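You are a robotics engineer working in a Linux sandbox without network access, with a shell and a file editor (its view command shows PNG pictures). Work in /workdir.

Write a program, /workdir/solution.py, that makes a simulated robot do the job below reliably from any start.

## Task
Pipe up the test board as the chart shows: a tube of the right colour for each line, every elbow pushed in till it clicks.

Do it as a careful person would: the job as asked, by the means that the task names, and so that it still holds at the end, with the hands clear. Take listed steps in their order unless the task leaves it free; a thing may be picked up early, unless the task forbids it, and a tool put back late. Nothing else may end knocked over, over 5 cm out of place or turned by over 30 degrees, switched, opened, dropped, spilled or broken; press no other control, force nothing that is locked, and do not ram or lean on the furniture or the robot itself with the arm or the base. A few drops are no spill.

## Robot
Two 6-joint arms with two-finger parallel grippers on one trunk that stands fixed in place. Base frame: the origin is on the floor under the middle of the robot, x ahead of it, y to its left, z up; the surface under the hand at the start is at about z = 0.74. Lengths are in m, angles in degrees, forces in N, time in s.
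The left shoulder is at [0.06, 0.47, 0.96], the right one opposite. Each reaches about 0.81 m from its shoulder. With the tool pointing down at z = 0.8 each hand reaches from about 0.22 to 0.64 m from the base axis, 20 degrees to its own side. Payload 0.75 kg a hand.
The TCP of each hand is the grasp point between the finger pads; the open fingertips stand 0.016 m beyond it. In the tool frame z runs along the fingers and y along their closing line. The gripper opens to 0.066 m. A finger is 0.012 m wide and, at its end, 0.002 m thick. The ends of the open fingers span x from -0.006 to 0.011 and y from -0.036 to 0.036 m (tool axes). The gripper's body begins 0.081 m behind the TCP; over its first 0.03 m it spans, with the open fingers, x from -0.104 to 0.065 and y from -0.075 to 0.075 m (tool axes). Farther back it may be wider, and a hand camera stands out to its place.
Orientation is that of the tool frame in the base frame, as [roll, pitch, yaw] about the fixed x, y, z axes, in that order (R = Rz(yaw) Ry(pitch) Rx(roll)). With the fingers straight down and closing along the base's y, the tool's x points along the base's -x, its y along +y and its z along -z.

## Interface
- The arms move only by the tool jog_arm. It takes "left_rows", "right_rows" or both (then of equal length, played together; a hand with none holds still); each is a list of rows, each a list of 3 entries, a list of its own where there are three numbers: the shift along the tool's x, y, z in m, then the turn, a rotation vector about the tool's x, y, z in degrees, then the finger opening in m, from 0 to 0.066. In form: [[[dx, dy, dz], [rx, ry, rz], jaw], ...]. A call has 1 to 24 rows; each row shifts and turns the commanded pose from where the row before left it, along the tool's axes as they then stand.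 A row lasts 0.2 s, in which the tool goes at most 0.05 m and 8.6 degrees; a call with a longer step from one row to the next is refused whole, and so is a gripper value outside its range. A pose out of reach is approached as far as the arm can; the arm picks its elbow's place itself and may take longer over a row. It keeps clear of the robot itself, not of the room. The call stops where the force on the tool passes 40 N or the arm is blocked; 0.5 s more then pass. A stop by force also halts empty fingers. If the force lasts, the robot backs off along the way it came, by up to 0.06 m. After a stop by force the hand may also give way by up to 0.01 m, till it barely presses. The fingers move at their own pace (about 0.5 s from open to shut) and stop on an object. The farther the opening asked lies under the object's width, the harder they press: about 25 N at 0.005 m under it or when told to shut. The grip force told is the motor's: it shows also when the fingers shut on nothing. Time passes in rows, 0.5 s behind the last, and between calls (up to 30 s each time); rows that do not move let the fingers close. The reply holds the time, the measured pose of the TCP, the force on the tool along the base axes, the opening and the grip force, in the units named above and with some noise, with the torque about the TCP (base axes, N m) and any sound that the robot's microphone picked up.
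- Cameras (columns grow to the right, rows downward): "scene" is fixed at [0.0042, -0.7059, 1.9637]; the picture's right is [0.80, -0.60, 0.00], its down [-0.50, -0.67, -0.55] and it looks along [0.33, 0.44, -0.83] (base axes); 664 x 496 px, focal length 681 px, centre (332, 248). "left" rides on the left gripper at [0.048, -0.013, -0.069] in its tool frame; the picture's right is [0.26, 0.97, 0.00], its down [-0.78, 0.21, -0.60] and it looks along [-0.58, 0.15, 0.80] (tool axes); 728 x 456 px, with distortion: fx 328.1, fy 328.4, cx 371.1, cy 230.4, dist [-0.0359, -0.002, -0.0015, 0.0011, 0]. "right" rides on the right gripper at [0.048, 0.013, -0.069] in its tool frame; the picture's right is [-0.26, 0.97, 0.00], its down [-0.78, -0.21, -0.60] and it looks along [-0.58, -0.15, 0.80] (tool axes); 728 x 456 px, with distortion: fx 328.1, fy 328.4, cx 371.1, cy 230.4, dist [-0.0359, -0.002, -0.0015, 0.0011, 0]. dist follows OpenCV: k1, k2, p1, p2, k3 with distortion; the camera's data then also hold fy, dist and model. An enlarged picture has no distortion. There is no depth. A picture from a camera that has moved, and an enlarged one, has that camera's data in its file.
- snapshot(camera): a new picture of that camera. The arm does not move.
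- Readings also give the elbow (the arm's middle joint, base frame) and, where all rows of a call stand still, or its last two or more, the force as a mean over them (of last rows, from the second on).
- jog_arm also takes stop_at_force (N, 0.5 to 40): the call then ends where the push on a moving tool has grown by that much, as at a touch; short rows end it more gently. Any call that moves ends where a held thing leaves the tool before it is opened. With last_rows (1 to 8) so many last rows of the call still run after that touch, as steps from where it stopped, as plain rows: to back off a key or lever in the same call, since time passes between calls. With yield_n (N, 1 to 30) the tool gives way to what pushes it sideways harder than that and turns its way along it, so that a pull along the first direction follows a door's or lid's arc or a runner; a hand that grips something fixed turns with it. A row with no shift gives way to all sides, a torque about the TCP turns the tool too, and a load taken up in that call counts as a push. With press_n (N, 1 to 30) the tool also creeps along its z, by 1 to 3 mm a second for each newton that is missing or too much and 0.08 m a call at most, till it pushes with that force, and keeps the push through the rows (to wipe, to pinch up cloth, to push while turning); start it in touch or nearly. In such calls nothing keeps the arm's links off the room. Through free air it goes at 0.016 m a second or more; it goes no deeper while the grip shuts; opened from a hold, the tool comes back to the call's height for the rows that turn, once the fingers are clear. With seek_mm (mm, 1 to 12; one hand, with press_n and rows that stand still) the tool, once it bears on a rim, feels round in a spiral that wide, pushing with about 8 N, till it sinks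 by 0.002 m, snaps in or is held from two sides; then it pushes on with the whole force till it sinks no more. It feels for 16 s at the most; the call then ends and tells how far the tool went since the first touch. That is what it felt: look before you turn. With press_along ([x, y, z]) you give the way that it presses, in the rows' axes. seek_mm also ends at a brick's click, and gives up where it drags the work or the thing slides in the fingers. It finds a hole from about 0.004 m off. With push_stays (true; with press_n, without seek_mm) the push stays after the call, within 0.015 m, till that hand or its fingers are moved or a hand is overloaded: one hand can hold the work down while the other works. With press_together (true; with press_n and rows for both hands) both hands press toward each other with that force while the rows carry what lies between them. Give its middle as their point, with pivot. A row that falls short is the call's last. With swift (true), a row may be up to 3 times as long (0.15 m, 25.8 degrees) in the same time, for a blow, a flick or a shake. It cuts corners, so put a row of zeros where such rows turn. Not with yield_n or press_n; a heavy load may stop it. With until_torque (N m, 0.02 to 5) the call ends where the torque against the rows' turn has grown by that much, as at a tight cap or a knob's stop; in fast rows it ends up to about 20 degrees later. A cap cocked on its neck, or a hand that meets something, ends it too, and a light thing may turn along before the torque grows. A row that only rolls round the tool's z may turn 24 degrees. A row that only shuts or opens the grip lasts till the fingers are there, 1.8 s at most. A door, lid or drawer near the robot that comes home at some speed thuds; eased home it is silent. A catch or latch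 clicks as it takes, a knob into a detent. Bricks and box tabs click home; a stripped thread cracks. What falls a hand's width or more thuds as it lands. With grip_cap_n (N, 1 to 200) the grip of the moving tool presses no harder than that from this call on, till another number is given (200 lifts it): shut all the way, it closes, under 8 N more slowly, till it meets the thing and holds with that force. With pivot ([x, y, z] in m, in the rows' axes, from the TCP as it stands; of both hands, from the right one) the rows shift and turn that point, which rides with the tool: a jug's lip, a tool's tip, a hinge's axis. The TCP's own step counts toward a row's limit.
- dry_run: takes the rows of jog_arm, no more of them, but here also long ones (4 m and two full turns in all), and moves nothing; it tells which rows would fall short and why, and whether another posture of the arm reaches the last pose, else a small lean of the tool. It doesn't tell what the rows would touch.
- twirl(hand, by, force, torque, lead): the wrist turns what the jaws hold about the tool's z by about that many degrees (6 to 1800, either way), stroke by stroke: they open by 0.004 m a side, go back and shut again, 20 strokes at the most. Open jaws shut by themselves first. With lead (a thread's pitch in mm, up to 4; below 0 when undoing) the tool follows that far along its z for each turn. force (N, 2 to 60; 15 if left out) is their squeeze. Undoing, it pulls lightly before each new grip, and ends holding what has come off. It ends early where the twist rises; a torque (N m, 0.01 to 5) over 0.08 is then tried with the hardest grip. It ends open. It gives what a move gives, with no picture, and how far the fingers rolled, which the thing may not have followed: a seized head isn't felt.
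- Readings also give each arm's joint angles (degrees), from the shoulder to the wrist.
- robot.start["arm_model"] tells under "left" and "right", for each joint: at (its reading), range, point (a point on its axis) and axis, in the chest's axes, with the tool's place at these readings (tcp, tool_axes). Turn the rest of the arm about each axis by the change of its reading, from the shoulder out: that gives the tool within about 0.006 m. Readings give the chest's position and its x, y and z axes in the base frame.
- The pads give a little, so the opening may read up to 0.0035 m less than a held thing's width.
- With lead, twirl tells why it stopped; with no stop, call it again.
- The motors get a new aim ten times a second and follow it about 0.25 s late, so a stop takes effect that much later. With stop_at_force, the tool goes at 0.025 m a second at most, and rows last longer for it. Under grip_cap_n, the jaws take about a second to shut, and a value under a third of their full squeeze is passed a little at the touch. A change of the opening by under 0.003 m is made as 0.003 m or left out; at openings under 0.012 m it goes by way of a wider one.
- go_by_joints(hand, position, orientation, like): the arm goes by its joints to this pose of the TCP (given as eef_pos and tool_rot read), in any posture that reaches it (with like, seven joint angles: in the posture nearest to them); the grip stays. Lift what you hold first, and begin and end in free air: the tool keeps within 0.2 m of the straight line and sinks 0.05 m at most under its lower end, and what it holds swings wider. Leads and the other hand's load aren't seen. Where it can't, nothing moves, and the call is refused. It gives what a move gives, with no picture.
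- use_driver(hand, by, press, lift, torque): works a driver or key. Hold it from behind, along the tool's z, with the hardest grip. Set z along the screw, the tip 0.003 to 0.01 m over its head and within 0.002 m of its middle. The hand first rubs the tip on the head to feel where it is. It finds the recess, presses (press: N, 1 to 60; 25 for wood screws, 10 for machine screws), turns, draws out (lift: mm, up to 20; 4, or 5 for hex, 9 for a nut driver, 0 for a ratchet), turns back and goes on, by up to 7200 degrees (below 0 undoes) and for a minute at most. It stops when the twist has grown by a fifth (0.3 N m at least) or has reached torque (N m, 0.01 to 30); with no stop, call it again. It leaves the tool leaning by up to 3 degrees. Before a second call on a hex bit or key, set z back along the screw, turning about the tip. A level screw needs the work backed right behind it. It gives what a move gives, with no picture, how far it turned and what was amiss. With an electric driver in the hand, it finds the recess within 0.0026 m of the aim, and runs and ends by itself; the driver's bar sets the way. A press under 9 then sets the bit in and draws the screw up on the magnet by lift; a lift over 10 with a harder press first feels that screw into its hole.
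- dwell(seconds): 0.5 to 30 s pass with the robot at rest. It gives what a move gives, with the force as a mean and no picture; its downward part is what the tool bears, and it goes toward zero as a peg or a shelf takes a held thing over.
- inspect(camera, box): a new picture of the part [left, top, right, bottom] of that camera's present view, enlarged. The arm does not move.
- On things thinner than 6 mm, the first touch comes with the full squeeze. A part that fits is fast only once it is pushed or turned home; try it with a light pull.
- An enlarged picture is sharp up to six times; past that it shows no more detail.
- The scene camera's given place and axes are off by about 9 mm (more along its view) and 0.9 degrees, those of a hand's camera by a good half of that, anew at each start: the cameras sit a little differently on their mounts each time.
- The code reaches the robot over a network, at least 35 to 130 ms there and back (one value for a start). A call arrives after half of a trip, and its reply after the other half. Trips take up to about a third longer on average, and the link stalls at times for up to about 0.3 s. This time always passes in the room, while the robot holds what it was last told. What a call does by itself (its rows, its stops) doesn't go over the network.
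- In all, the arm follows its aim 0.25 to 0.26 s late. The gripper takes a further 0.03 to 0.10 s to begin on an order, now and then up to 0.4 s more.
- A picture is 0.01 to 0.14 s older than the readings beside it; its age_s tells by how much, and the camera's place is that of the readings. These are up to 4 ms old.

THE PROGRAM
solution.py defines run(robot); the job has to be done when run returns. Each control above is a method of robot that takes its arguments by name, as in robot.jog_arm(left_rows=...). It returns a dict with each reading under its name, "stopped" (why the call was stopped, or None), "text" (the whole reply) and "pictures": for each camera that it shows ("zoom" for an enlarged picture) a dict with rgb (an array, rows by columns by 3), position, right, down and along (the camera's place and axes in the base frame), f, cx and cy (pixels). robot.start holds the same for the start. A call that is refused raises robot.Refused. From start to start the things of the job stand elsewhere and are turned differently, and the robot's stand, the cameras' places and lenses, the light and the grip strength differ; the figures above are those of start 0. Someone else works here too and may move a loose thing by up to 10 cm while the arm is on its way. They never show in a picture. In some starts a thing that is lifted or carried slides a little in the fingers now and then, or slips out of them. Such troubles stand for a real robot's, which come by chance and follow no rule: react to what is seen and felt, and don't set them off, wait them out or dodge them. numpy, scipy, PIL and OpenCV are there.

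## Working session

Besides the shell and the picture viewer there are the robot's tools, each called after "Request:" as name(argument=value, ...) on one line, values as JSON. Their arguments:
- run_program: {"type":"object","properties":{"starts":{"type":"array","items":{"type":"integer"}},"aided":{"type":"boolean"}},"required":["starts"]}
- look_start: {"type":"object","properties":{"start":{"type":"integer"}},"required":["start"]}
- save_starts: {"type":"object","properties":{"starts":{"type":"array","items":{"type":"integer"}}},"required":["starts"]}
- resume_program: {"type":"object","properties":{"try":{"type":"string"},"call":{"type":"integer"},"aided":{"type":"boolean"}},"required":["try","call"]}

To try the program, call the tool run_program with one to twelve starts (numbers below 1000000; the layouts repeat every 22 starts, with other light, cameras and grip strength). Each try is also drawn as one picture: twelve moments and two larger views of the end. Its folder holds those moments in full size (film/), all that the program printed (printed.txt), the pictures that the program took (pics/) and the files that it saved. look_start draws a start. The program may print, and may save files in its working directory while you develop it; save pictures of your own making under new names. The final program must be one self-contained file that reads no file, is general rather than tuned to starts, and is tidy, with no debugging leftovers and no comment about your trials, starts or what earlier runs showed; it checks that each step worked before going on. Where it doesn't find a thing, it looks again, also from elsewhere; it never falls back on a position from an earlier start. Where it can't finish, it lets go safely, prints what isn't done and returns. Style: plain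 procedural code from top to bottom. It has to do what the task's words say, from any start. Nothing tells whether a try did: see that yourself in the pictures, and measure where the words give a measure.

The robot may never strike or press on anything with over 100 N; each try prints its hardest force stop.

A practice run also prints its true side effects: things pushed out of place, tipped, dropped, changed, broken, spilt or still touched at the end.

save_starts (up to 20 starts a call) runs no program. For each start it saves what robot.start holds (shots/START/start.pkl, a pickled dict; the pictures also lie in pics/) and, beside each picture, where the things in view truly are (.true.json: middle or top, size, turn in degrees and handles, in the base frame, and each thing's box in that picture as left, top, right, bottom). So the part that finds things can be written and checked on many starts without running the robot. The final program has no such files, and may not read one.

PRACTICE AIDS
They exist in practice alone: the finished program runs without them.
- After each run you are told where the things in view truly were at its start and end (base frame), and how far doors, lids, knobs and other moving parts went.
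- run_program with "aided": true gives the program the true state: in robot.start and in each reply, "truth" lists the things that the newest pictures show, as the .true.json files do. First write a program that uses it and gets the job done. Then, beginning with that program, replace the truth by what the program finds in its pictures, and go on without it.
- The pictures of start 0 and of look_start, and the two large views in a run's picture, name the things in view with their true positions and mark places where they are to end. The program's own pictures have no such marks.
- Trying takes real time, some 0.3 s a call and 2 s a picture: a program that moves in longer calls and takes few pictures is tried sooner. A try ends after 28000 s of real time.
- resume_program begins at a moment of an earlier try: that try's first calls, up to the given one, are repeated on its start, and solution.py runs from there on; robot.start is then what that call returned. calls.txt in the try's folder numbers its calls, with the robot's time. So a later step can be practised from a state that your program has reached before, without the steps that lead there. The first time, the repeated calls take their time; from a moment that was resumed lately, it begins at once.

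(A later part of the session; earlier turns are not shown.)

```bash
cd /workdir; cat src/a_head.py src/b_move.py src/b_room.py
```

```text
import time
from types import SimpleNamespace as Record

import cv2
import numpy as np
from scipy import ndimage
from scipy.spatial.transform import Rotation

cv2.setNumThreads(1)
DEG = np.pi / 180
HANDS = ("left", "right")
OTHER = {"left": "right", "right": "left"}
UP = np.array([0.0, 0.0, 1.0])
world = Record()  # all that the program knows; filled by begin()


class Setback(Exception):
    """A step did not work out; the caller makes things safe and tries again."""


# ---------------------------------------------------------------- geometry

def unit(v):
    return v / np.maximum(np.linalg.norm(v, axis=-1, keepdims=True), 1e-12)


def length(v):
    return np.linalg.norm(v, axis=-1)


def turn(axis, angle):
    """Rotation matrices about the x, y or z axis (0, 1, 2)."""
    angle = np.asarray(angle, float)
    i, j = (axis + 1) % 3, (axis + 2) % 3
    rot = np.zeros(angle.shape + (3, 3))
    rot[..., axis, axis] = 1
    rot[..., i, i] = rot[..., j, j] = np.cos(angle)
    rot[..., j, i] = np.sin(angle)
    rot[..., i, j] = -rot[..., j, i]
    return rot


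def frame(rot=np.eye(3), origin=(0, 0, 0)):
    rot, origin = np.asarray(rot, float), np.asarray(origin, float)
    pose = np.zeros(np.broadcast_shapes(rot.shape[:-2], origin.shape[:-1]) + (4, 4))
    pose[..., :3, :3], pose[..., :3, 3], pose[..., 3, 3] = rot, origin, 1
    return pose


def inverse(pose):
    rot = np.swapaxes(pose[..., :3, :3], -1, -2)
    return frame(rot, -(rot @ pose[..., :3, 3:])[..., 0])


def place(pose, points):
    """Points given in the frame(s) `pose`, in the outer frame."""
    points = np.asarray(points, float)
    if points.ndim == 1:
        return pose[..., :3, :3] @ points + pose[..., :3, 3]
    return points @ np.swapaxes(pose[..., :3, :3], -1, -2) + pose[..., None, :3, 3]


def shifted(pose, shift):
    return frame(pose[..., :3, :3], pose[..., :3, 3] + shift)


def nudge(v):
    """The frame(s) of a rotation vector v[:3] and a shift v[3:]."""
    return frame(Rotation.from_rotvec(v[..., :3]).as_matrix(), v[..., 3:6])


def rotvec(rot):
    return Rotation.from_matrix(rot).as_rotvec()


def misfit(a, b):
    """Distance and angle between two poses."""
    return length(a[:3, 3] - b[:3, 3]), length(rotvec(a[:3, :3].T @ b[:3, :3]))


def angle_between(a, b):
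    return np.arccos(np.clip(np.sum(unit(a) * unit(b), axis=-1), -1, 1))


# ---------------------------------------------------------------- arm kinematics

SIDE = {"left": -1, "right": 1}
UPPER_ARM = np.array([0.05955, 0.0, 0.3])
FOREARM, WRIST_TO_TCP = 0.3, 0.1997
JOINT_LOW = np.array([-170, -100, 20, -168, 14, -170]) * DEG
JOINT_HIGH = np.array([170, 66, 170, 168, 121, 170]) * DEG


def arm_chain(hand, q):
    """The arm's middle joint, its wrist and the tool's pose at joint angles q."""
    side = SIDE[hand]
    base = turn(2, side * q[..., 0])
    fore = base @ turn(1, q[..., 1] + q[..., 2])
    rot = fore @ turn(2, side * q[..., 3]) @ turn(1, q[..., 4]) @ turn(2, side * q[..., 5])
    middle = world.shoulder[hand] + base @ turn(1, q[..., 1]) @ UPPER_ARM
    wrist = middle + FOREARM * fore[..., 2]
    return middle, wrist, frame(rot, wrist + WRIST_TO_TCP * rot[..., 2])


def forward(hand, q):
    return arm_chain(hand, q)[2]


def solve_joints(hand, pose):
    """Joint angles for the tool pose(s), and the margin to the nearest joint limit."""
    side, upper = SIDE[hand], length(UPPER_ARM)
    kink = np.arctan2(UPPER_ARM[0], UPPER_ARM[2])
    wrist = pose[..., :3, 3] - WRIST_TO_TCP * pose[..., :3, 2] - world.shoulder[hand]
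    cosine = (length(wrist) ** 2 - upper ** 2 - FOREARM ** 2) / (2 * upper * FOREARM)
    bend = np.arccos(np.clip(cosine, -1, 1))
    swing = np.arctan2(wrist[..., 1], wrist[..., 0])
    lean = (np.arctan2(length(wrist[..., :2]), wrist[..., 2])
            - np.arctan2(FOREARM * np.sin(bend), upper + FOREARM * np.cos(bend)))
    rest = np.swapaxes(turn(2, swing) @ turn(1, lean + bend), -1, -2) @ pose[..., :3, :3]
    q = np.stack([side * swing, lean - kink, bend + kink,
                  side * np.arctan2(rest[..., 1, 2], rest[..., 0, 2]),
                  np.arccos(np.clip(rest[..., 2, 2], -1, 1)),
                  side * np.arctan2(rest[..., 2, 1], -rest[..., 2, 0])], axis=-1)
    return q, np.where(cosine > 1, -1.0, joint_margin(hand, q))


def joint_margin(hand, q):
    read = q - world.offset[hand]
    return np.minimum(read - JOINT_LOW, JOINT_HIGH - read).min(axis=-1)


def joints_for_reading(hand, near, pose):
    """The joint readings near `near` that go with the finer reading of the tool's pose."""
    poses = forward(hand, near + np.vstack([np.zeros(6), 1e-5 * np.eye(6)]))
    poses = np.concatenate([poses, pose[None]])
    gaps = np.hstack([(poses[1:, :3, 3] - poses[0, :3, 3]) / 1e-4,
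                      rotvec(poses[1:, :3, :3] @ poses[0, :3, :3].T) / (0.04 * DEG)])
    slope = gaps[:6].T / 1e-5
    return near + np.linalg.solve(slope.T @ slope + np.eye(6) / (0.1 * DEG) ** 2, slope.T @ gaps[6])


def tool_pose(point, tilt, heading, roll):
    """The tool at `point`, tilted from straight down toward `heading`, rolled about itself."""
    return frame(turn(2, heading) @ turn(1, np.pi - np.asarray(tilt)) @ turn(2, roll), point)


# ---------------------------------------------------------------- moving

JAW_OPEN = 0.066
STICTION = np.array([0.15, 0.85, 0.35, 0.15, 0.15, 0.2]) * DEG  # half of each joint's dead band


def read_pose(reply, hand):
    rot = Rotation.from_euler("xyz", reply[hand + "_tool_rot"], degrees=True).as_matrix()
    return frame(rot, reply[hand + "_eef_pos"])


def take_readings(reply):
    world.reply = reply
    for hand in HANDS:
        near = np.delete(reply[hand + "_joint angles"], 2) * DEG
        world.read[hand] = joints_for_reading(hand, near, read_pose(reply, hand))
    return reply


def joints(hand):
    return world.read[hand] + world.offset[hand]


def tool(hand):
    """Where the tool truly is."""
    return forward(hand, joints(hand))


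def opening(hand):
    return world.reply[hand + "_opening"]


def sag(hand, q):
    """How far a joint's command has to lead for the arm's weight alone."""
    reach = length(forward(hand, q)[..., :2, 3] - world.shoulder[hand][:2])
    lead = np.zeros(np.shape(q))
    lead[..., 1] = -(1.6 * reach - 0.3) * DEG
    return lead


def rows_between(poses, jaw):
    steps = inverse(poses[:-1]) @ poses[1:]
    return [[step[:3, 3].tolist(), (rotvec(step[:3, :3]) / DEG).tolist(), jaw] for step in steps]


def spread(hand, path, stride):
    """Commanded poses along a path of joint angles, eased and spaced for rows of `stride`."""
    fine = np.linspace(0, len(path) - 1, 24 * len(path))
    dense = np.stack([np.interp(fine, np.arange(len(path)), column) for column in path.T], axis=1)
    poses = forward(hand, dense)
    steps = inverse(poses[:-1]) @ poses[1:]
    cost = np.maximum.reduce([length(steps[:, :3, 3]) / stride,
                              length(rotvec(steps[:, :3, :3])) / (7.5 * DEG),
                              np.abs(np.diff(dense, axis=0)).max(axis=1) / (12 * DEG)])
    return dense, np.concatenate([[0], np.cumsum(cost + 1e-9)])


def send(paths, stride=0.04, rest=0, **options):
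    """Play paths of commanded joint angles, one for each hand that is to move."""
    spreads = {hand: spread(hand, np.vstack([world.command[hand], path]), stride)
               for hand, path in paths.items()}
    count = int(max(cost[-1] for _, cost in spreads.values()) * 1.05) + 1
    speed = np.concatenate([[0.5], np.ones(count - 1), [0.5]]) if count > 1 else np.ones(1)
    share = np.concatenate([[0], np.cumsum(speed) / speed.sum(), np.ones(rest)])
    plans = {hand: np.stack([np.interp(share * cost[-1], cost, column) for column in dense.T], axis=1)
             for hand, (dense, cost) in spreads.items()}
    for first in range(0, len(share) - 1, 24):
        parts = {hand: plan[first:first + 25] for hand, plan in plans.items()}
        rows = {hand + "_rows": rows_between(forward(hand, part), world.jaw[hand])
                for hand, part in parts.items()}
        reply = take_readings(world.robot.jog_arm(**rows, **options))
        for hand, part in parts.items():
            world.command[hand] = part[-1]
            lost = misfit(forward(hand, part[-1]), forward(hand, world.read[hand]))
            if reply["stopped"] or lost[0] > 0.035 or lost[1] > 6 * DEG:
                world.command[hand] = world.read[hand] + sag(hand, world.read[hand])
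        if reply["stopped"]:
            break
    return reply


def commands_for(hand, path):
    """Commands that bring the joints along `path` in spite of their weight and friction."""
    path = np.vstack([joints(hand), path])
    lead = world.command[hand] - world.read[hand] - sag(hand, path[0])
    commands = []
    for before, after in zip(path[:-1], path[1:]):
        step = after - before
        wanted = np.sign(step) * np.where(np.abs(step) > 2 * DEG, STICTION,
                                          np.maximum(np.sign(step) * lead, 0.8 * STICTION))
        lead = lead + np.minimum(np.abs(step) / (0.1 * DEG), 1) * (wanted - lead)
        commands.append(after - world.offset[hand] + sag(hand, after) + lead)
    return np.array(commands)


def follow(paths, **options):
    """Move along paths of true joint angles."""
    reply = send({hand: commands_for(hand, path) for hand, path in paths.items()}, **options)
    if reply["stopped"]:
        raise Setback("the arm was stopped: " + reply["stopped"])


def straight(hand, target, start=None):
    """Joint angles along the straight way to a tool pose, or None where it cannot be gone."""
    start = tool(hand) if start is None else start
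    distance, angle = misfit(start, target)
    share = np.linspace(0, 1, int(max(distance / 0.02, angle / (8 * DEG))) + 2)[:, None]
    rot = Rotation.from_rotvec(share * rotvec(start[:3, :3].T @ target[:3, :3])).as_matrix()
    poses = frame(start[:3, :3] @ rot, start[:3, 3] + share * (target[:3, 3] - start[:3, 3]))
    q, margin = solve_joints(hand, poses)
    if margin[1:].min() < min(margin[0], 0) - 3 * DEG or np.abs(np.diff(q, axis=0)).max() > 45 * DEG:
        return None
    return q[1:]


def glide(hand, target, **options):
    path = straight(hand, target)
    if path is None:
        raise Setback("a pose is out of reach")
    follow({hand: path}, **options)


def settle(hand, target, tolerance=0.0008, tries=5):
    """Bring the fingertips to a pose in free air, correcting by the readings."""
    for _ in range(tries):
        distance, angle = misfit(tool(hand), target)
        if distance < tolerance and angle < 1.5 * DEG:
            break
        glide(hand, target, stride=0.015)
    return misfit(tool(hand), target)[0]


def set_jaw(hand, width, **options):
    world.jaw[hand] = float(width)
    rows = [[[0, 0, 0], [0, 0, 0], float(width)]] * 2
    return take_readings(world.robot.jog_arm(**{hand + "_rows": rows}, **options))



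# ---------------------------------------------------------------- keeping clear

TABLE_Z, PORT_HEIGHT = 0.74, 0.033
TIP = 0.016  # from the tool's point to the fingertips


def hand_balls(hand, jaw):
    """Balls (x, y, z, radius) in the tool's frame that fill the gripper; the fingers come first."""
    balls = []
    for z in (14.6, 11, 6, 0, -8, -18, -31, -46, -64):
        half, radius = min(6 + 0.3 * (16 - z), 25), min(1 + 0.22 * (16 - z), 15)
        balls += [(x, side * (jaw * 500 + radius), z, radius) for side in (-1, 1)
                  for x in np.linspace(radius - half, half - radius, int(0.7 * half / radius) + 1 + (z < 0))]
    balls += [(x, y, -95, 19) for x in (-6, 14) for y in (-61, -30, 0, 30, 61)]
    balls += [(53, 13 * SIDE[hand], -79, 16), (-87, -8, -116, 30), (-87, 8, -116, 30), (-48, 0, -122, 22),
              (0, 0, -125, 30), (0, 0, -160, 40), (0, 0, -200, 40)]
    return np.array(balls) / 1000


def arm_balls(hand, q, jaw=None):
    """Middles and radii of the balls that fill a hand and its forearm."""
    middle, wrist, pose = arm_chain(hand, q)
    balls = hand_balls(hand, world.jaw[hand] if jaw is None else jaw)
    forearm = wrist[..., None, :] + np.linspace(0.15, 1, 6)[:, None] * (middle - wrist)[..., None, :]
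    return np.concatenate([place(pose, balls[:, :3]), forearm], axis=-2), np.append(balls[:, 3], [0.04] * 6)


def ball_gaps(first, second):
    """The least gap between two sets of balls."""
    a, b = np.float32(first[0] - [0.45, 0, 0.9]), np.float32(second[0] - [0.45, 0, 0.9])
    squares = (a * a).sum(-1)[..., None] + (b * b).sum(-1)[..., None, :] - 2 * a @ np.swapaxes(b, -1, -2)
    return (np.sqrt(np.maximum(squares, 0)) - np.float32(first[1][:, None] + second[1])).min(axis=(-2, -1))


def box_distance(points, low, high):
    return length(np.maximum(np.maximum(np.asarray(low) - points, points - high), 0))


def room_distance(points):
    """How far points are from the table and from all that stands on it."""
    local = place(inverse(world.board), points.reshape(-1, 3)).reshape(points.shape)
    behind = (points[..., 0] - 0.66 - 0.35 * (points[..., 2] - TABLE_Z))
    return np.minimum.reduce([points[..., 2] - TABLE_Z, box_distance(local, (-0.145, -0.105, -1), (0.145, 0.105, 0)),
                              np.maximum(-behind, points[..., 2] - 1.03)])


def room_gaps(balls):
    return (room_distance(balls[0]) - balls[1]).min(axis=-1)


def gaps_at(postures, jaws={}):
    """The least gap of the arms to the room and to one another; an arm not named stays as it is."""
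    balls = {hand: arm_balls(hand, postures.get(hand, joints(hand)), jaws.get(hand)) for hand in HANDS}
    gaps = ball_gaps(balls["left"], balls["right"])
    for hand in postures:
        gaps = np.minimum(gaps, room_gaps(balls[hand]))
    return gaps


def reach_with_wrist(hand, points, wrists):
    """Joint angles that bring the tool to points with the wrist's three angles given."""
    upper, kink = length(UPPER_ARM), np.arctan2(UPPER_ARM[0], UPPER_ARM[2])
    fore = FOREARM * UP + WRIST_TO_TCP * (turn(2, SIDE[hand] * wrists[..., 0]) @ turn(1, wrists[..., 1]))[..., 2]
    span, crook = length(fore[..., ::2]), np.arctan2(fore[..., 0], fore[..., 2])
    x, y, z = np.moveaxis(points - world.shoulder[hand], -1, 0)
    out = np.sqrt(np.maximum(x * x + y * y - fore[..., 1] ** 2, 1e-6))
    bend = np.arccos(np.clip((out * out + z * z - upper ** 2 - span ** 2) / (2 * upper * span), -1, 1))
    lean = np.arctan2(out, z) - np.arctan2(span * np.sin(bend), upper + span * np.cos(bend))
    swing = np.arctan2(y, x) - np.arctan2(fore[..., 1], out)
    return np.concatenate([np.stack([SIDE[hand] * swing, lean - kink, bend + kink - crook], axis=-1), wrists], axis=-1)


def leg(starts, ends):
    """Paths on which the tools go straight while the wrists turn evenly."""
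    spans = {hand: [np.append(forward(hand, q)[:3, 3], q[3:]) for q in (starts[hand], ends[hand])] for hand in ends}
    count = max(length(b[:3] - a[:3]) / 0.015 + np.abs(b[3:] - a[3:]).max() / (7 * DEG) for a, b in spans.values())
    lines = {hand: np.linspace(a, b, int(count) + 2) for hand, (a, b) in spans.items()}
    return {hand: reach_with_wrist(hand, line[:, :3], line[:, 3:]) for hand, line in lines.items()}


def plan_route(goals, room=0.015):
    """Paths to goal postures that keep clear of everything, by way of a third posture if need be."""
    starts = {hand: joints(hand) for hand in goals}

    def slack(paths):
        margin = np.min([joint_margin(hand, path) for hand, path in paths.items()], axis=0)
        return np.array([gaps_at(paths) - room, load_slack(paths), 0.1 * margin])

    first, last = (slack({hand: q[None] for hand, q in postures.items()}) for postures in (starts, goals))

    def is_free(paths, low_start, low_end):
        values = slack(paths)
        steps = np.arange(values.shape[1])
        least = np.minimum(np.minimum(low_start + 0.002 * steps, low_end + 0.002 * steps[::-1]) - 0.002, 0)
        return np.all(values >= least)

    paths = leg(starts, goals)
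    if is_free(paths, first, last):
        return paths
    for attempt in range(300):
        stray, share = min(0.2 + attempt / 80, 1.5), world.dice.choice([0, 1, world.dice.uniform(), world.dice.uniform()])
        together = world.dice.normal([0, 0, 0.05], 0.07, 3)
        via = {}
        for hand, path in paths.items():
            q = path[int(share * (len(path) - 1))]
            via[hand] = reach_with_wrist(hand, forward(hand, q)[:3, 3] + stray * (together + world.dice.normal(0, 0.04, 3)),
                                         q[3:] + stray * world.dice.normal(0, 0.5, 3))
        if slack({hand: q[None] for hand, q in via.items()}).min() > 0:
            there, on = leg(starts, via), leg(via, goals)
            if is_free(there, first, 0) and is_free(on, 0, last):
                return {hand: np.vstack([there[hand], on[hand][1:]]) for hand in goals}
    return None


def load_slack(postures):
    """How far the tube in the hands is from being pulled taut, dragged or swept by the other arm."""
    points = {hand: forward(hand, postures.get(hand, joints(hand)))[..., :3, 3] for hand in HANDS}
    slack = np.ones(np.shape(next(iter(postures.values())))[:-1])
    holders = [hand for hand in HANDS if world.grip[hand]]
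    if len(holders) == 2:
        return slack * (SPAN - length(points["left"] - points["right"]))
    if holders and world.anchor is not None:
        return slack * (SPAN - length(points[holders[0]] - world.anchor))
    if holders:
        hanging = points[holders[0]][..., None, :] + world.hanging[1:], np.full(len(world.hanging) - 1, 0.015)
        free = OTHER[holders[0]]
        slack = slack * np.minimum(room_gaps(hanging), ball_gaps(hanging, arm_balls(free, postures.get(free, joints(free)))))
    return slack


SPAN = 0.19


def go(goals, **options):
    """Move the arms to goal postures; False if no way was found."""
    paths = plan_route(goals)
    if paths:
        follow({hand: path[1:] for hand, path in paths.items()}, **options)
    return bool(paths)


def travel(hand, target, **options):
    q, margin = solve_joints(hand, target)
    if margin < -2 * DEG or not go({hand: q}, **options):
        raise Setback(f"the {hand} arm finds no free way")
```

```bash
cd /workdir; cat src/c_camera.py src/d_board.py src/e_elbow.py
```

```text
# ---------------------------------------------------------------- pictures

def nominal_mount(hand):
    side = SIDE[hand]
    right = unit(np.array([-0.2558 * side, 0.9667, 0.0]))
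    along = unit(np.array([-0.5769, -0.1527 * side, 0.8024]))
    return frame(np.column_stack([right, np.cross(along, right), along]),
                 [0.0478, 0.01265 * side, -0.06935])


def given_pose(picture):
    u, _, v = np.linalg.svd(np.column_stack([picture["right"], picture["down"], picture["along"]]))
    return frame(u @ v, picture["position"])


def camera_at(hand, q):
    return forward(hand, q) @ world.mount[hand]


def make_view(hand, picture):
    given = shifted(given_pose(picture), -world.camera_bias[hand])
    world.read[hand] = joints_for_reading(hand, world.read[hand], given @ inverse(nominal_mount(hand)))
    return Record(hand=hand, rgb=picture["rgb"], read=world.read[hand], pose=camera_at(hand, joints(hand)),
                  focal=np.array([picture["f"], picture.get("fy", picture["f"])]),
                  centre=np.array([picture["cx"], picture["cy"]]), dist=picture.get("dist"))


def project(view, points, pose=None):
    """Pixels of points in a view; `pose` puts the camera elsewhere."""
    local = place(inverse(view.pose if pose is None else pose), points)
    xy = local[..., :2] / np.maximum(local[..., 2:], 1e-3)
    if view.dist is not None:
        k1, k2, p1, p2, k3 = view.dist
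        x, y = xy[..., 0], xy[..., 1]
        r = np.minimum(x * x + y * y, 3)
        gain = 1 + r * (k1 + r * (k2 + r * k3))
        xy = np.stack([x * gain + 2 * p1 * x * y + p2 * (r + 2 * x * x),
                       y * gain + p1 * (r + 2 * y * y) + 2 * p2 * x * y], axis=-1)
    return xy * view.focal + view.centre


def rays(view, pixels):
    xy = (np.asarray(pixels, float).reshape(-1, 2) - view.centre) / view.focal
    if view.dist is not None and len(xy):
        xy = cv2.undistortPoints(xy[:, None], np.eye(3), np.asarray(view.dist, float))[:, 0]
    return unit(np.column_stack([xy, np.ones(len(xy))]) @ view.pose[:3, :3].T)


def in_picture(view, pixels, border=0):
    size = np.array(view.rgb.shape[1::-1])
    return np.all((pixels >= border) & (pixels <= size - 1 - border), axis=-1)


def snapshot(hand):
    return make_view(hand, world.robot.snapshot(camera=hand)["pictures"][hand])


def close_up(hand, point, radius):
    """An enlarged picture of what lies within `radius` of a point; None if it is out of view."""
    lens, camera = world.lens[hand], camera_at(hand, joints(hand))
    depth = place(inverse(camera), point)[2]
    size = np.array(lens.rgb.shape[1::-1])
    middle = project(lens, point, camera)
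    if depth < 0.02 or not in_picture(lens, middle, 2):
        return None
    half = size * np.clip(radius * lens.focal[0] / depth / size[1], 1 / 12, 1 / 2)
    middle = np.clip(middle, half, size - half)
    box = np.concatenate([middle - half, middle + half]).round().astype(int).tolist()
    return make_view(hand, world.robot.inspect(camera=hand, box=box)["pictures"]["zoom"])


def flatten(view, plane, xs, ys, image=None):
    """The picture as it lies on the x-y plane of the frame `plane`."""
    grid = np.stack([*np.meshgrid(xs, ys), np.zeros((len(ys), len(xs)))], axis=-1)
    pixels = project(view, place(plane, grid)).astype(np.float32)
    return cv2.remap(view.rgb if image is None else image, pixels[..., 0], pixels[..., 1], cv2.INTER_LINEAR)


# ---------------------------------------------------------------- the board, and calibration on it

# The ports' mouths in the board's frame: x to the right, y away from the robot.
PORTS = {name: np.array([x, y, 0]) / 1000 for name, (x, y) in {
    "1": (-109, 48), "2": (-109, -10), "3": (-109, -68), "G": (-49, 70), "C": (105, 74),
    "X": (-49, 0), "A": (-16, 0), "B": (17, 0), "P": (50, 0), "UP": (105, -6),
    "IN": (-49, -78), "OUT": (-13, -78), "AUX": (25, -78), "DOWN": (105, -66)}.items()}
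PORT_POINTS = np.array(list(PORTS.values()))


def find_rings(view, plane, half_x, half_y, step=0.0007):
    """Middles of the brass rings on a plane: concentric edges inside a yellow rim."""
    xs, ys = np.arange(-half_x, half_x, step), np.arange(-half_y, half_y, step)
    image = cv2.GaussianBlur(flatten(view, plane, xs, ys).astype(np.float32), (0, 0), 0.6)
    dx, dy = cv2.Sobel(image, -1, 1, 0) / 8, cv2.Sobel(image, -1, 0, 1) / 8
    ones = np.ones(3, np.float32)
    xx, yy, xy = (dx * dx) @ ones, (dy * dy) @ ones, (dx * dy) @ ones
    power = xx + yy + 0.5 * cv2.GaussianBlur(xx + yy, (0, 0), 0.002 / step) + 6
    reach = int(0.009 / step)
    y, x = np.mgrid[-reach:reach + 1, -reach:reach + 1] * step * 1000
    radius, bearing = np.hypot(x, y), np.arctan2(y, x)
    weight = ((radius > 2.3) & (radius < 7.5)) / np.maximum(radius, 1)
    weight /= weight.sum()
    score = (cv2.filter2D((xx - yy) / power, -1, weight * np.cos(2 * bearing))
             + cv2.filter2D(2 * xy / power, -1, weight * np.sin(2 * bearing)))
    yellow = image @ np.float32([0.5, 0.5, -1]) / (image @ ones / 3 + 30)
    rim, core = (radius > 6.8) & (radius < 8.3), radius < 5.8
    brass = cv2.filter2D(yellow, -1, rim / rim.sum() - core / core.sum())
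    peak = (score == cv2.dilate(score, np.ones((reach, reach)))) & (score > 0.28) & (brass > 0.04)
    i, j = np.nonzero(peak[1:-1, 1:-1])
    i, j = i + 1, j + 1
    across = (score[i, j + 1] - score[i, j - 1]) / (4 * score[i, j] - 2 * score[i, j + 1] - 2 * score[i, j - 1] + 1e-9)
    along = (score[i + 1, j] - score[i - 1, j]) / (4 * score[i, j] - 2 * score[i + 1, j] - 2 * score[i - 1, j] + 1e-9)
    return np.column_stack([xs[j] + across * step, ys[i] + along * step, np.zeros(len(i))])


def match_ports(rings, max_shift, max_turn):
    """The best way to lay the ports over the rings: port numbers and ring numbers."""
    best, pairs = 0, ([], [])
    for angle in np.arange(-max_turn, max_turn + 1, 2) * DEG:
        for scale in (0.92, 0.96, 1, 1.04, 1.08):
            ports = scale * PORT_POINTS @ turn(2, angle).T
            shifts = (rings[:, None] - ports).reshape(-1, 3)
            shifts = shifts[length(shifts) < max_shift]
            if len(shifts):
                gaps = length((ports + shifts[:, None])[:, :, None] - rings)
                score = np.maximum(0, 1 - (gaps.min(axis=2) / 0.007) ** 2).sum(axis=1)
                if score.max() > best:
                    best, gaps = score.max(), gaps[score.argmax()]
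                    found = np.nonzero(gaps.min(axis=1) < 0.007)[0]
                    pairs = found, gaps[found].argmin(axis=1)
    return pairs


def sight_ports(view, max_shift, max_turn):
    """Which ports a view shows and at which pixels; None if too few can be told."""
    rings = find_rings(view, world.board, 0.125 + max_shift, 0.1 + max_shift)
    ports, found = match_ports(rings, max_shift, max_turn)
    if len(ports) < 6:
        return None
    lens = Record(focal=view.focal, centre=view.centre, dist=view.dist)
    return Record(hand=view.hand, read=view.read, lens=lens, ports=ports,
                  pixels=project(view, place(world.board, rings[found])))


def fit_calibration(sightings):
    """Fit the board's pose, the joints' zero errors and the cameras' seats to all sightings."""
    arm_spread = [1 * DEG, 0.6 * DEG, 0.8 * DEG, 2.5 * DEG, 2 * DEG, 2.5 * DEG] + [0.4 * DEG] * 3 + [0.005] * 3
    spread_of = np.array([0.3, 0.1, 0.1, 0.0007] + 2 * arm_spread)

    def unpack(x):
        board = frame(turn(2, x[..., 0] - np.pi / 2), x[..., 1:4] + [0.46, -0.03, TABLE_Z + PORT_HEIGHT])
        return board, {hand: (x[..., at:at + 6], nominal_mount(hand) @ nudge(x[..., at + 6:at + 12]))
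                       for hand, at in zip(HANDS, (4, 16))}

    def errors(x):
        board, arms = unpack(x)
        return np.concatenate([
            project(seen.lens, place(board, PORT_POINTS[seen.ports]),
                    forward(seen.hand, seen.read + arms[seen.hand][0]) @ arms[seen.hand][1]) - seen.pixels
            for seen in sightings], axis=1)

    x = world.calibration
    for slack in (30, 10, 3, 1.5, 1, 1, 1):
        error = errors(x + np.vstack([np.zeros(28), 1e-6 * np.eye(28)]))
        weight = np.repeat(1 / (1 + (length(error[0]) / slack) ** 2), 2) / 0.5 ** 2
        slope = (error[1:] - error[0]).reshape(28, -1) / 1e-6
        x = x - np.linalg.solve((slope * weight) @ slope.T + np.diag(spread_of ** -2),
                                (slope * weight) @ error[0].ravel() + x / spread_of ** 2)
    world.calibration = x
    world.board, arms = unpack(x)
    for hand in HANDS:
        world.offset[hand], world.mount[hand] = arms[hand]
    return np.median(length(errors(x[None])))


def aim_camera(hand, point, distance, tilt, heading, roll, pixel_up=0.3):
    """Tool pose(s) from which the hand's camera sees `point` ahead of the fingertips."""
    pose = tool_pose(np.zeros(3), tilt, heading, roll)
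    camera = pose @ world.mount[hand]
    sight = unit(camera[..., :3, 2] - pixel_up * camera[..., :3, 1])
    return shifted(pose, point - np.asarray(distance)[..., None] * sight - camera[..., :3, 3])


def outward(hand, point):
    """The heading from a hand's shoulder to a point."""
    return np.arctan2(*(point - world.shoulder[hand])[1::-1])


def calibration_postures(hand, count):
    """Postures that look at the board and differ as much as they can in the wrist."""
    draw = np.random.default_rng(0).uniform
    middle = world.board[:3, 3]
    poses = aim_camera(hand, middle, draw(0.24, 0.36, 1500), draw(0, 55, 1500) * DEG,
                       outward(hand, middle) + draw(-100, 100, 1500) * DEG, draw(-np.pi, np.pi, 1500))
    q, margin = solve_joints(hand, poses)
    sight = unit(middle - (poses @ world.mount[hand])[:, :3, 3])
    q = q[(margin > 10 * DEG) & (sight[:, 2] < -0.72) & (poses[:, 2, 3] > 0.93) & (poses[:, 0, 3] < middle[0] + 0.03)]
    chosen = [q[np.argmin(length(q[:, 3:] - [0, 70 * DEG, 0]))]]
    while len(chosen) < count:
        gaps = length((q[:, None] - chosen) * [2, 2, 2, 1.3, 1.3, 0.6]).min(axis=1)
        chosen.append(q[gaps.argmax()])
    return sorted(chosen, key=lambda angles: angles[5])


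def calibrate():
    """Find the board and learn from its ports how far the arms' readings are off."""
    sightings = []
    for hand in HANDS:
        park(OTHER[hand])
        for dx, dy in ((0, 0), (0, 0.07), (0, -0.07), (-0.06, 0), (0.06, 0)):
            middle = world.board[:3, 3] + [dx, dy, 0]
            travel(hand, aim_camera(hand, middle, 0.33, 42 * DEG, outward(hand, middle), SIDE[hand] * 150 * DEG))
            seen = sight_ports(snapshot(hand), 0.14, 26)
            if seen and len(seen.ports) >= 8:
                break
        else:
            raise Setback("the board was not found")
        sightings.append(seen)
        fit_calibration(sightings)
        postures = calibration_postures(hand, 9)
        for number, q in enumerate(postures if joints(hand)[5] < 0 else postures[::-1]):
            travel(hand, forward(hand, q))
            seen = sight_ports(snapshot(hand), 0.04 if number < 4 else 0.02, 8)
            if seen:
                sightings.append(seen)
                error = fit_calibration(sightings)
        if sum(seen.hand == hand for seen in sightings) < 6 or error > 1:
            raise Setback("the arms could not be calibrated on the board")



# ---------------------------------------------------------------- seeing elbows

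# For each colour: middle and half width of its hues, and its least saturation.
COLOURS = {"red": (2, 14, 0.42), "yellow": (51, 12, 0.5), "green": (130, 30, 0.35), "blue": (217, 14, 0.33)}
# An elbow's frame has z along the stem and x along the arm. Its parts: axis, from, to, radius.
PLASTIC = [(2, -0.0057, 0.0166, 0.0065), (2, -0.007, 0.017, 0.0053), (0, 0, 0.0165, 0.0055)]
STEEL = [(2, 0.017, 0.0292, 0.003), (2, 0.029, 0.030, 0.0024), (0, 0.0165, 0.019, 0.0048)]
COLOURED = [(2, -0.0063, 0.0165, 0.0062), (0, 0, 0.0163, 0.0053), (0, 0.019, 0.026, 0.002)]
STEM_TIP = np.array([0, 0, 0.030])
BULK = np.array([0.0032, 0, 0.004])  # the middle of its plastic


def hue_map(view):
    return cv2.cvtColor(cv2.GaussianBlur(view.rgb, (0, 0), 0.7).astype(np.float32) / 255, cv2.COLOR_RGB2HSV)


def has_colour(view, colour):
    hue, saturation, value = np.moveaxis(hue_map(view), 2, 0)
    middle, width, least = COLOURS[colour]
    return (np.abs((hue - middle + 180) % 360 - 180) < width) & (saturation > least) & (value > 0.2)


def depth_in(mask):
    """For each pixel, how far it lies inside a mask; negative outside."""
    mask = cv2.morphologyEx(mask.astype(np.uint8), cv2.MORPH_CLOSE, np.ones((3, 3)))
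    return cv2.distanceTransform(mask, cv2.DIST_L2, 5) - cv2.distanceTransform(1 - mask, cv2.DIST_L2, 5)


def sample(image, pixels):
    spots = np.float32(pixels).reshape(-1, 2)
    rows = -(-len(spots) // 1000)
    spots = np.resize(spots, (rows, 1000, 2))
    values = cv2.remap(image, spots, None, cv2.INTER_LINEAR, borderMode=cv2.BORDER_REPLICATE)
    return values.reshape(rows * 1000, -1)[:pixels.size // 2].reshape(pixels.shape[:-1] + image.shape[2:])


def pixel_size(view, points):
    return place(inverse(view.pose), points)[..., 2] / view.focal[0]


def ray_gaps(view, elbows, directions, parts):
    """By how much each ray of a view misses the parts of the elbow(s); negative if it hits."""
    eye = np.float32(place(inverse(elbows), view.pose[:3, 3]))[..., None]
    ray = np.float32(np.swapaxes(elbows[..., :3, :3], -1, -2)) @ np.float32(directions.T)
    gaps = []
    for axis, low, high, radius in parts:
        (o, p, q), (a, b, c) = ([v[..., (axis + k) % 3, :] for k in range(3)] for v in (eye, ray))
        across = np.sqrt(b * b + c * c) + 1e-6
        side = np.abs(p * c - q * b) / across
        end = (np.abs(o - a * (p * b + q * c) / across ** 2 - (low + high) / 2) - (high - low) / 2) * across
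        squash = np.abs(a) + 0.02
        cap = np.maximum(end, 0) / squash
        rim = np.sqrt(cap * cap + side * side) + 1e-9
        gaps.append(np.maximum((rim - radius) * rim / np.sqrt((cap / squash) ** 2 + side * side + 1e-18),
                               np.minimum(end - squash * radius, 0) - np.maximum(rim - radius, 0)))
    return np.min(gaps, axis=0)


def improve(poses, errors, slack, stiffness):
    """One robust Gauss-Newton step for each pose; `errors` gives the errors of a stack of poses."""
    probes = np.vstack([np.zeros(6), np.diag([0.01] * 3 + [0.0001] * 3)])
    error = errors(poses[:, None] @ nudge(probes))
    slope = (error[:, 1:] - error[:, :1]) / probes[1:].sum(axis=1)[:, None]
    weighted = slope / (1 + (error[:, :1] / slack) ** 2)
    step = np.linalg.solve(weighted @ np.swapaxes(slope, 1, 2) + np.diag(stiffness),
                           -weighted @ error[:, 0, :, None])[..., 0]
    return poses @ nudge(step), np.log1p((error[:, 0] / slack) ** 2).mean(axis=1)


def match_elbow(views, colour, guesses, dark=0.3):
    """Of many guesses at an elbow's pose, the one that grows into the best match with the pictures."""
    middle = place(guesses, BULK).mean(axis=0)
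    disc = np.mgrid[-0.024:0.024:0.0018, -0.024:0.024:0.0018].reshape(2, -1).T
    disc = disc[length(disc) < 0.024]
    patches = []
    for view in views:
        scale = pixel_size(view, middle)
        pixels = project(view, middle) + disc / scale
        pixels = pixels[in_picture(view, pixels)]
        lit = sample(hue_map(view)[..., 2], pixels) > 0.25
        patches.append((view, rays(view, pixels), -scale * sample(depth_in(has_colour(view, colour)), pixels),
                        np.where(lit, 1, dark)))

    for blur, keep in zip([0.003] * 4 + [0.002] * 2 + [0.0012] * 3, (96, 48, 24, 16, 12, 8, 6, 4, 1)):
        def errors(poses):
            return np.concatenate([
                weight * (np.tanh(ray_gaps(view, poses, directions, COLOURED) / blur) - np.tanh(gaps / blur))
                for view, directions, gaps, weight in patches], axis=-1)
        guesses, cost = improve(guesses, errors, 1.0, [8] * 3 + [1e5] * 3)
        guesses = guesses[np.argsort(cost)[:keep]]
    return guesses[0], cost.min()


def skin(parts):
    """Points all over the parts' round faces."""
    angle = np.arange(0, 360, 10) * DEG
    return np.concatenate([np.roll(np.column_stack([np.full(36, at), radius * np.cos(angle), radius * np.sin(angle)]), axis, axis=1)
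                           for axis, low, high, radius in parts for at in np.linspace(low, high, int((high - low) / 0.001) + 1)])


def find_edges(view, elbow, colour, reach):
    """Rays through the picture's edges near the outline of an elbow, and the share of it that shows."""
    points = np.vstack([skin(PLASTIC), skin(STEEL)])
    pixels = project(view, place(elbow, points))
    gap, right, down = (ray_gaps(view, elbow, rays(view, pixels + step), PLASTIC + STEEL) for step in ((0, 0), (1, 0), (0, 1)))
    outer = (gap > -0.00004) & in_picture(view, pixels, 2)
    plastic = (np.arange(len(points)) < len(skin(PLASTIC)))[outer]
    normals = unit(np.column_stack([right - gap, down - gap])[outer]) / pixel_size(view, elbow[:3, 3])
    offsets = np.linspace(-reach, reach, 25)

    def profile(image, shift):
        return sample(image, pixels[outer][:, None] + (offsets + shift)[:, None] * normals[:, None])

    image, mask = cv2.GaussianBlur(view.rgb.astype(np.float32), (0, 0), 0.8), np.float32(has_colour(view, colour))
    contrast = length(profile(image, 0.0002) - profile(image, -0.0002))
    inside = np.maximum(profile(mask, -0.001), profile(mask, -0.002))
    contrast *= np.where(plastic[:, None], inside, 1 - inside) * (1 - profile(mask, 0.0005))
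    best = (contrast * np.exp(-0.5 * (offsets / reach) ** 2)).argmax(axis=1)
    found = (contrast.max(axis=1) > 12) & (best > 0) & (best < 24)
    return rays(view, (pixels[outer] + offsets[best, None] * normals)[found]), found.mean() if len(found) else 0


def sharpen_elbow(views, colour, elbow, stiffness=(1e-5,) * 3 + (0.05,) * 3):
    """An elbow's pose fitted to the edges in the pictures, and the share of its outline that fits."""
    for reach in (0.002, 0.0015, 0.001, 0.0007):
        edges = [find_edges(view, elbow, colour, reach) for view in views]

        def errors(poses):
            return np.concatenate([ray_gaps(view, poses, directions, PLASTIC + STEEL)
                                   for view, (directions, _) in zip(views, edges)], axis=-1)
        for _ in range(3):
            elbow = improve(elbow[None], errors, reach / 4, stiffness)[0][0]
    return elbow, np.mean([share for _, share in edges]) * np.mean(np.abs(errors(elbow)) < 0.0004)


def any_way_round(middle):
    """Guesses at the pose of an elbow of which only the place is known."""
    rot = Rotation.random(200, random_state=0).as_matrix()
    return frame(rot, middle - rot @ BULK)
```

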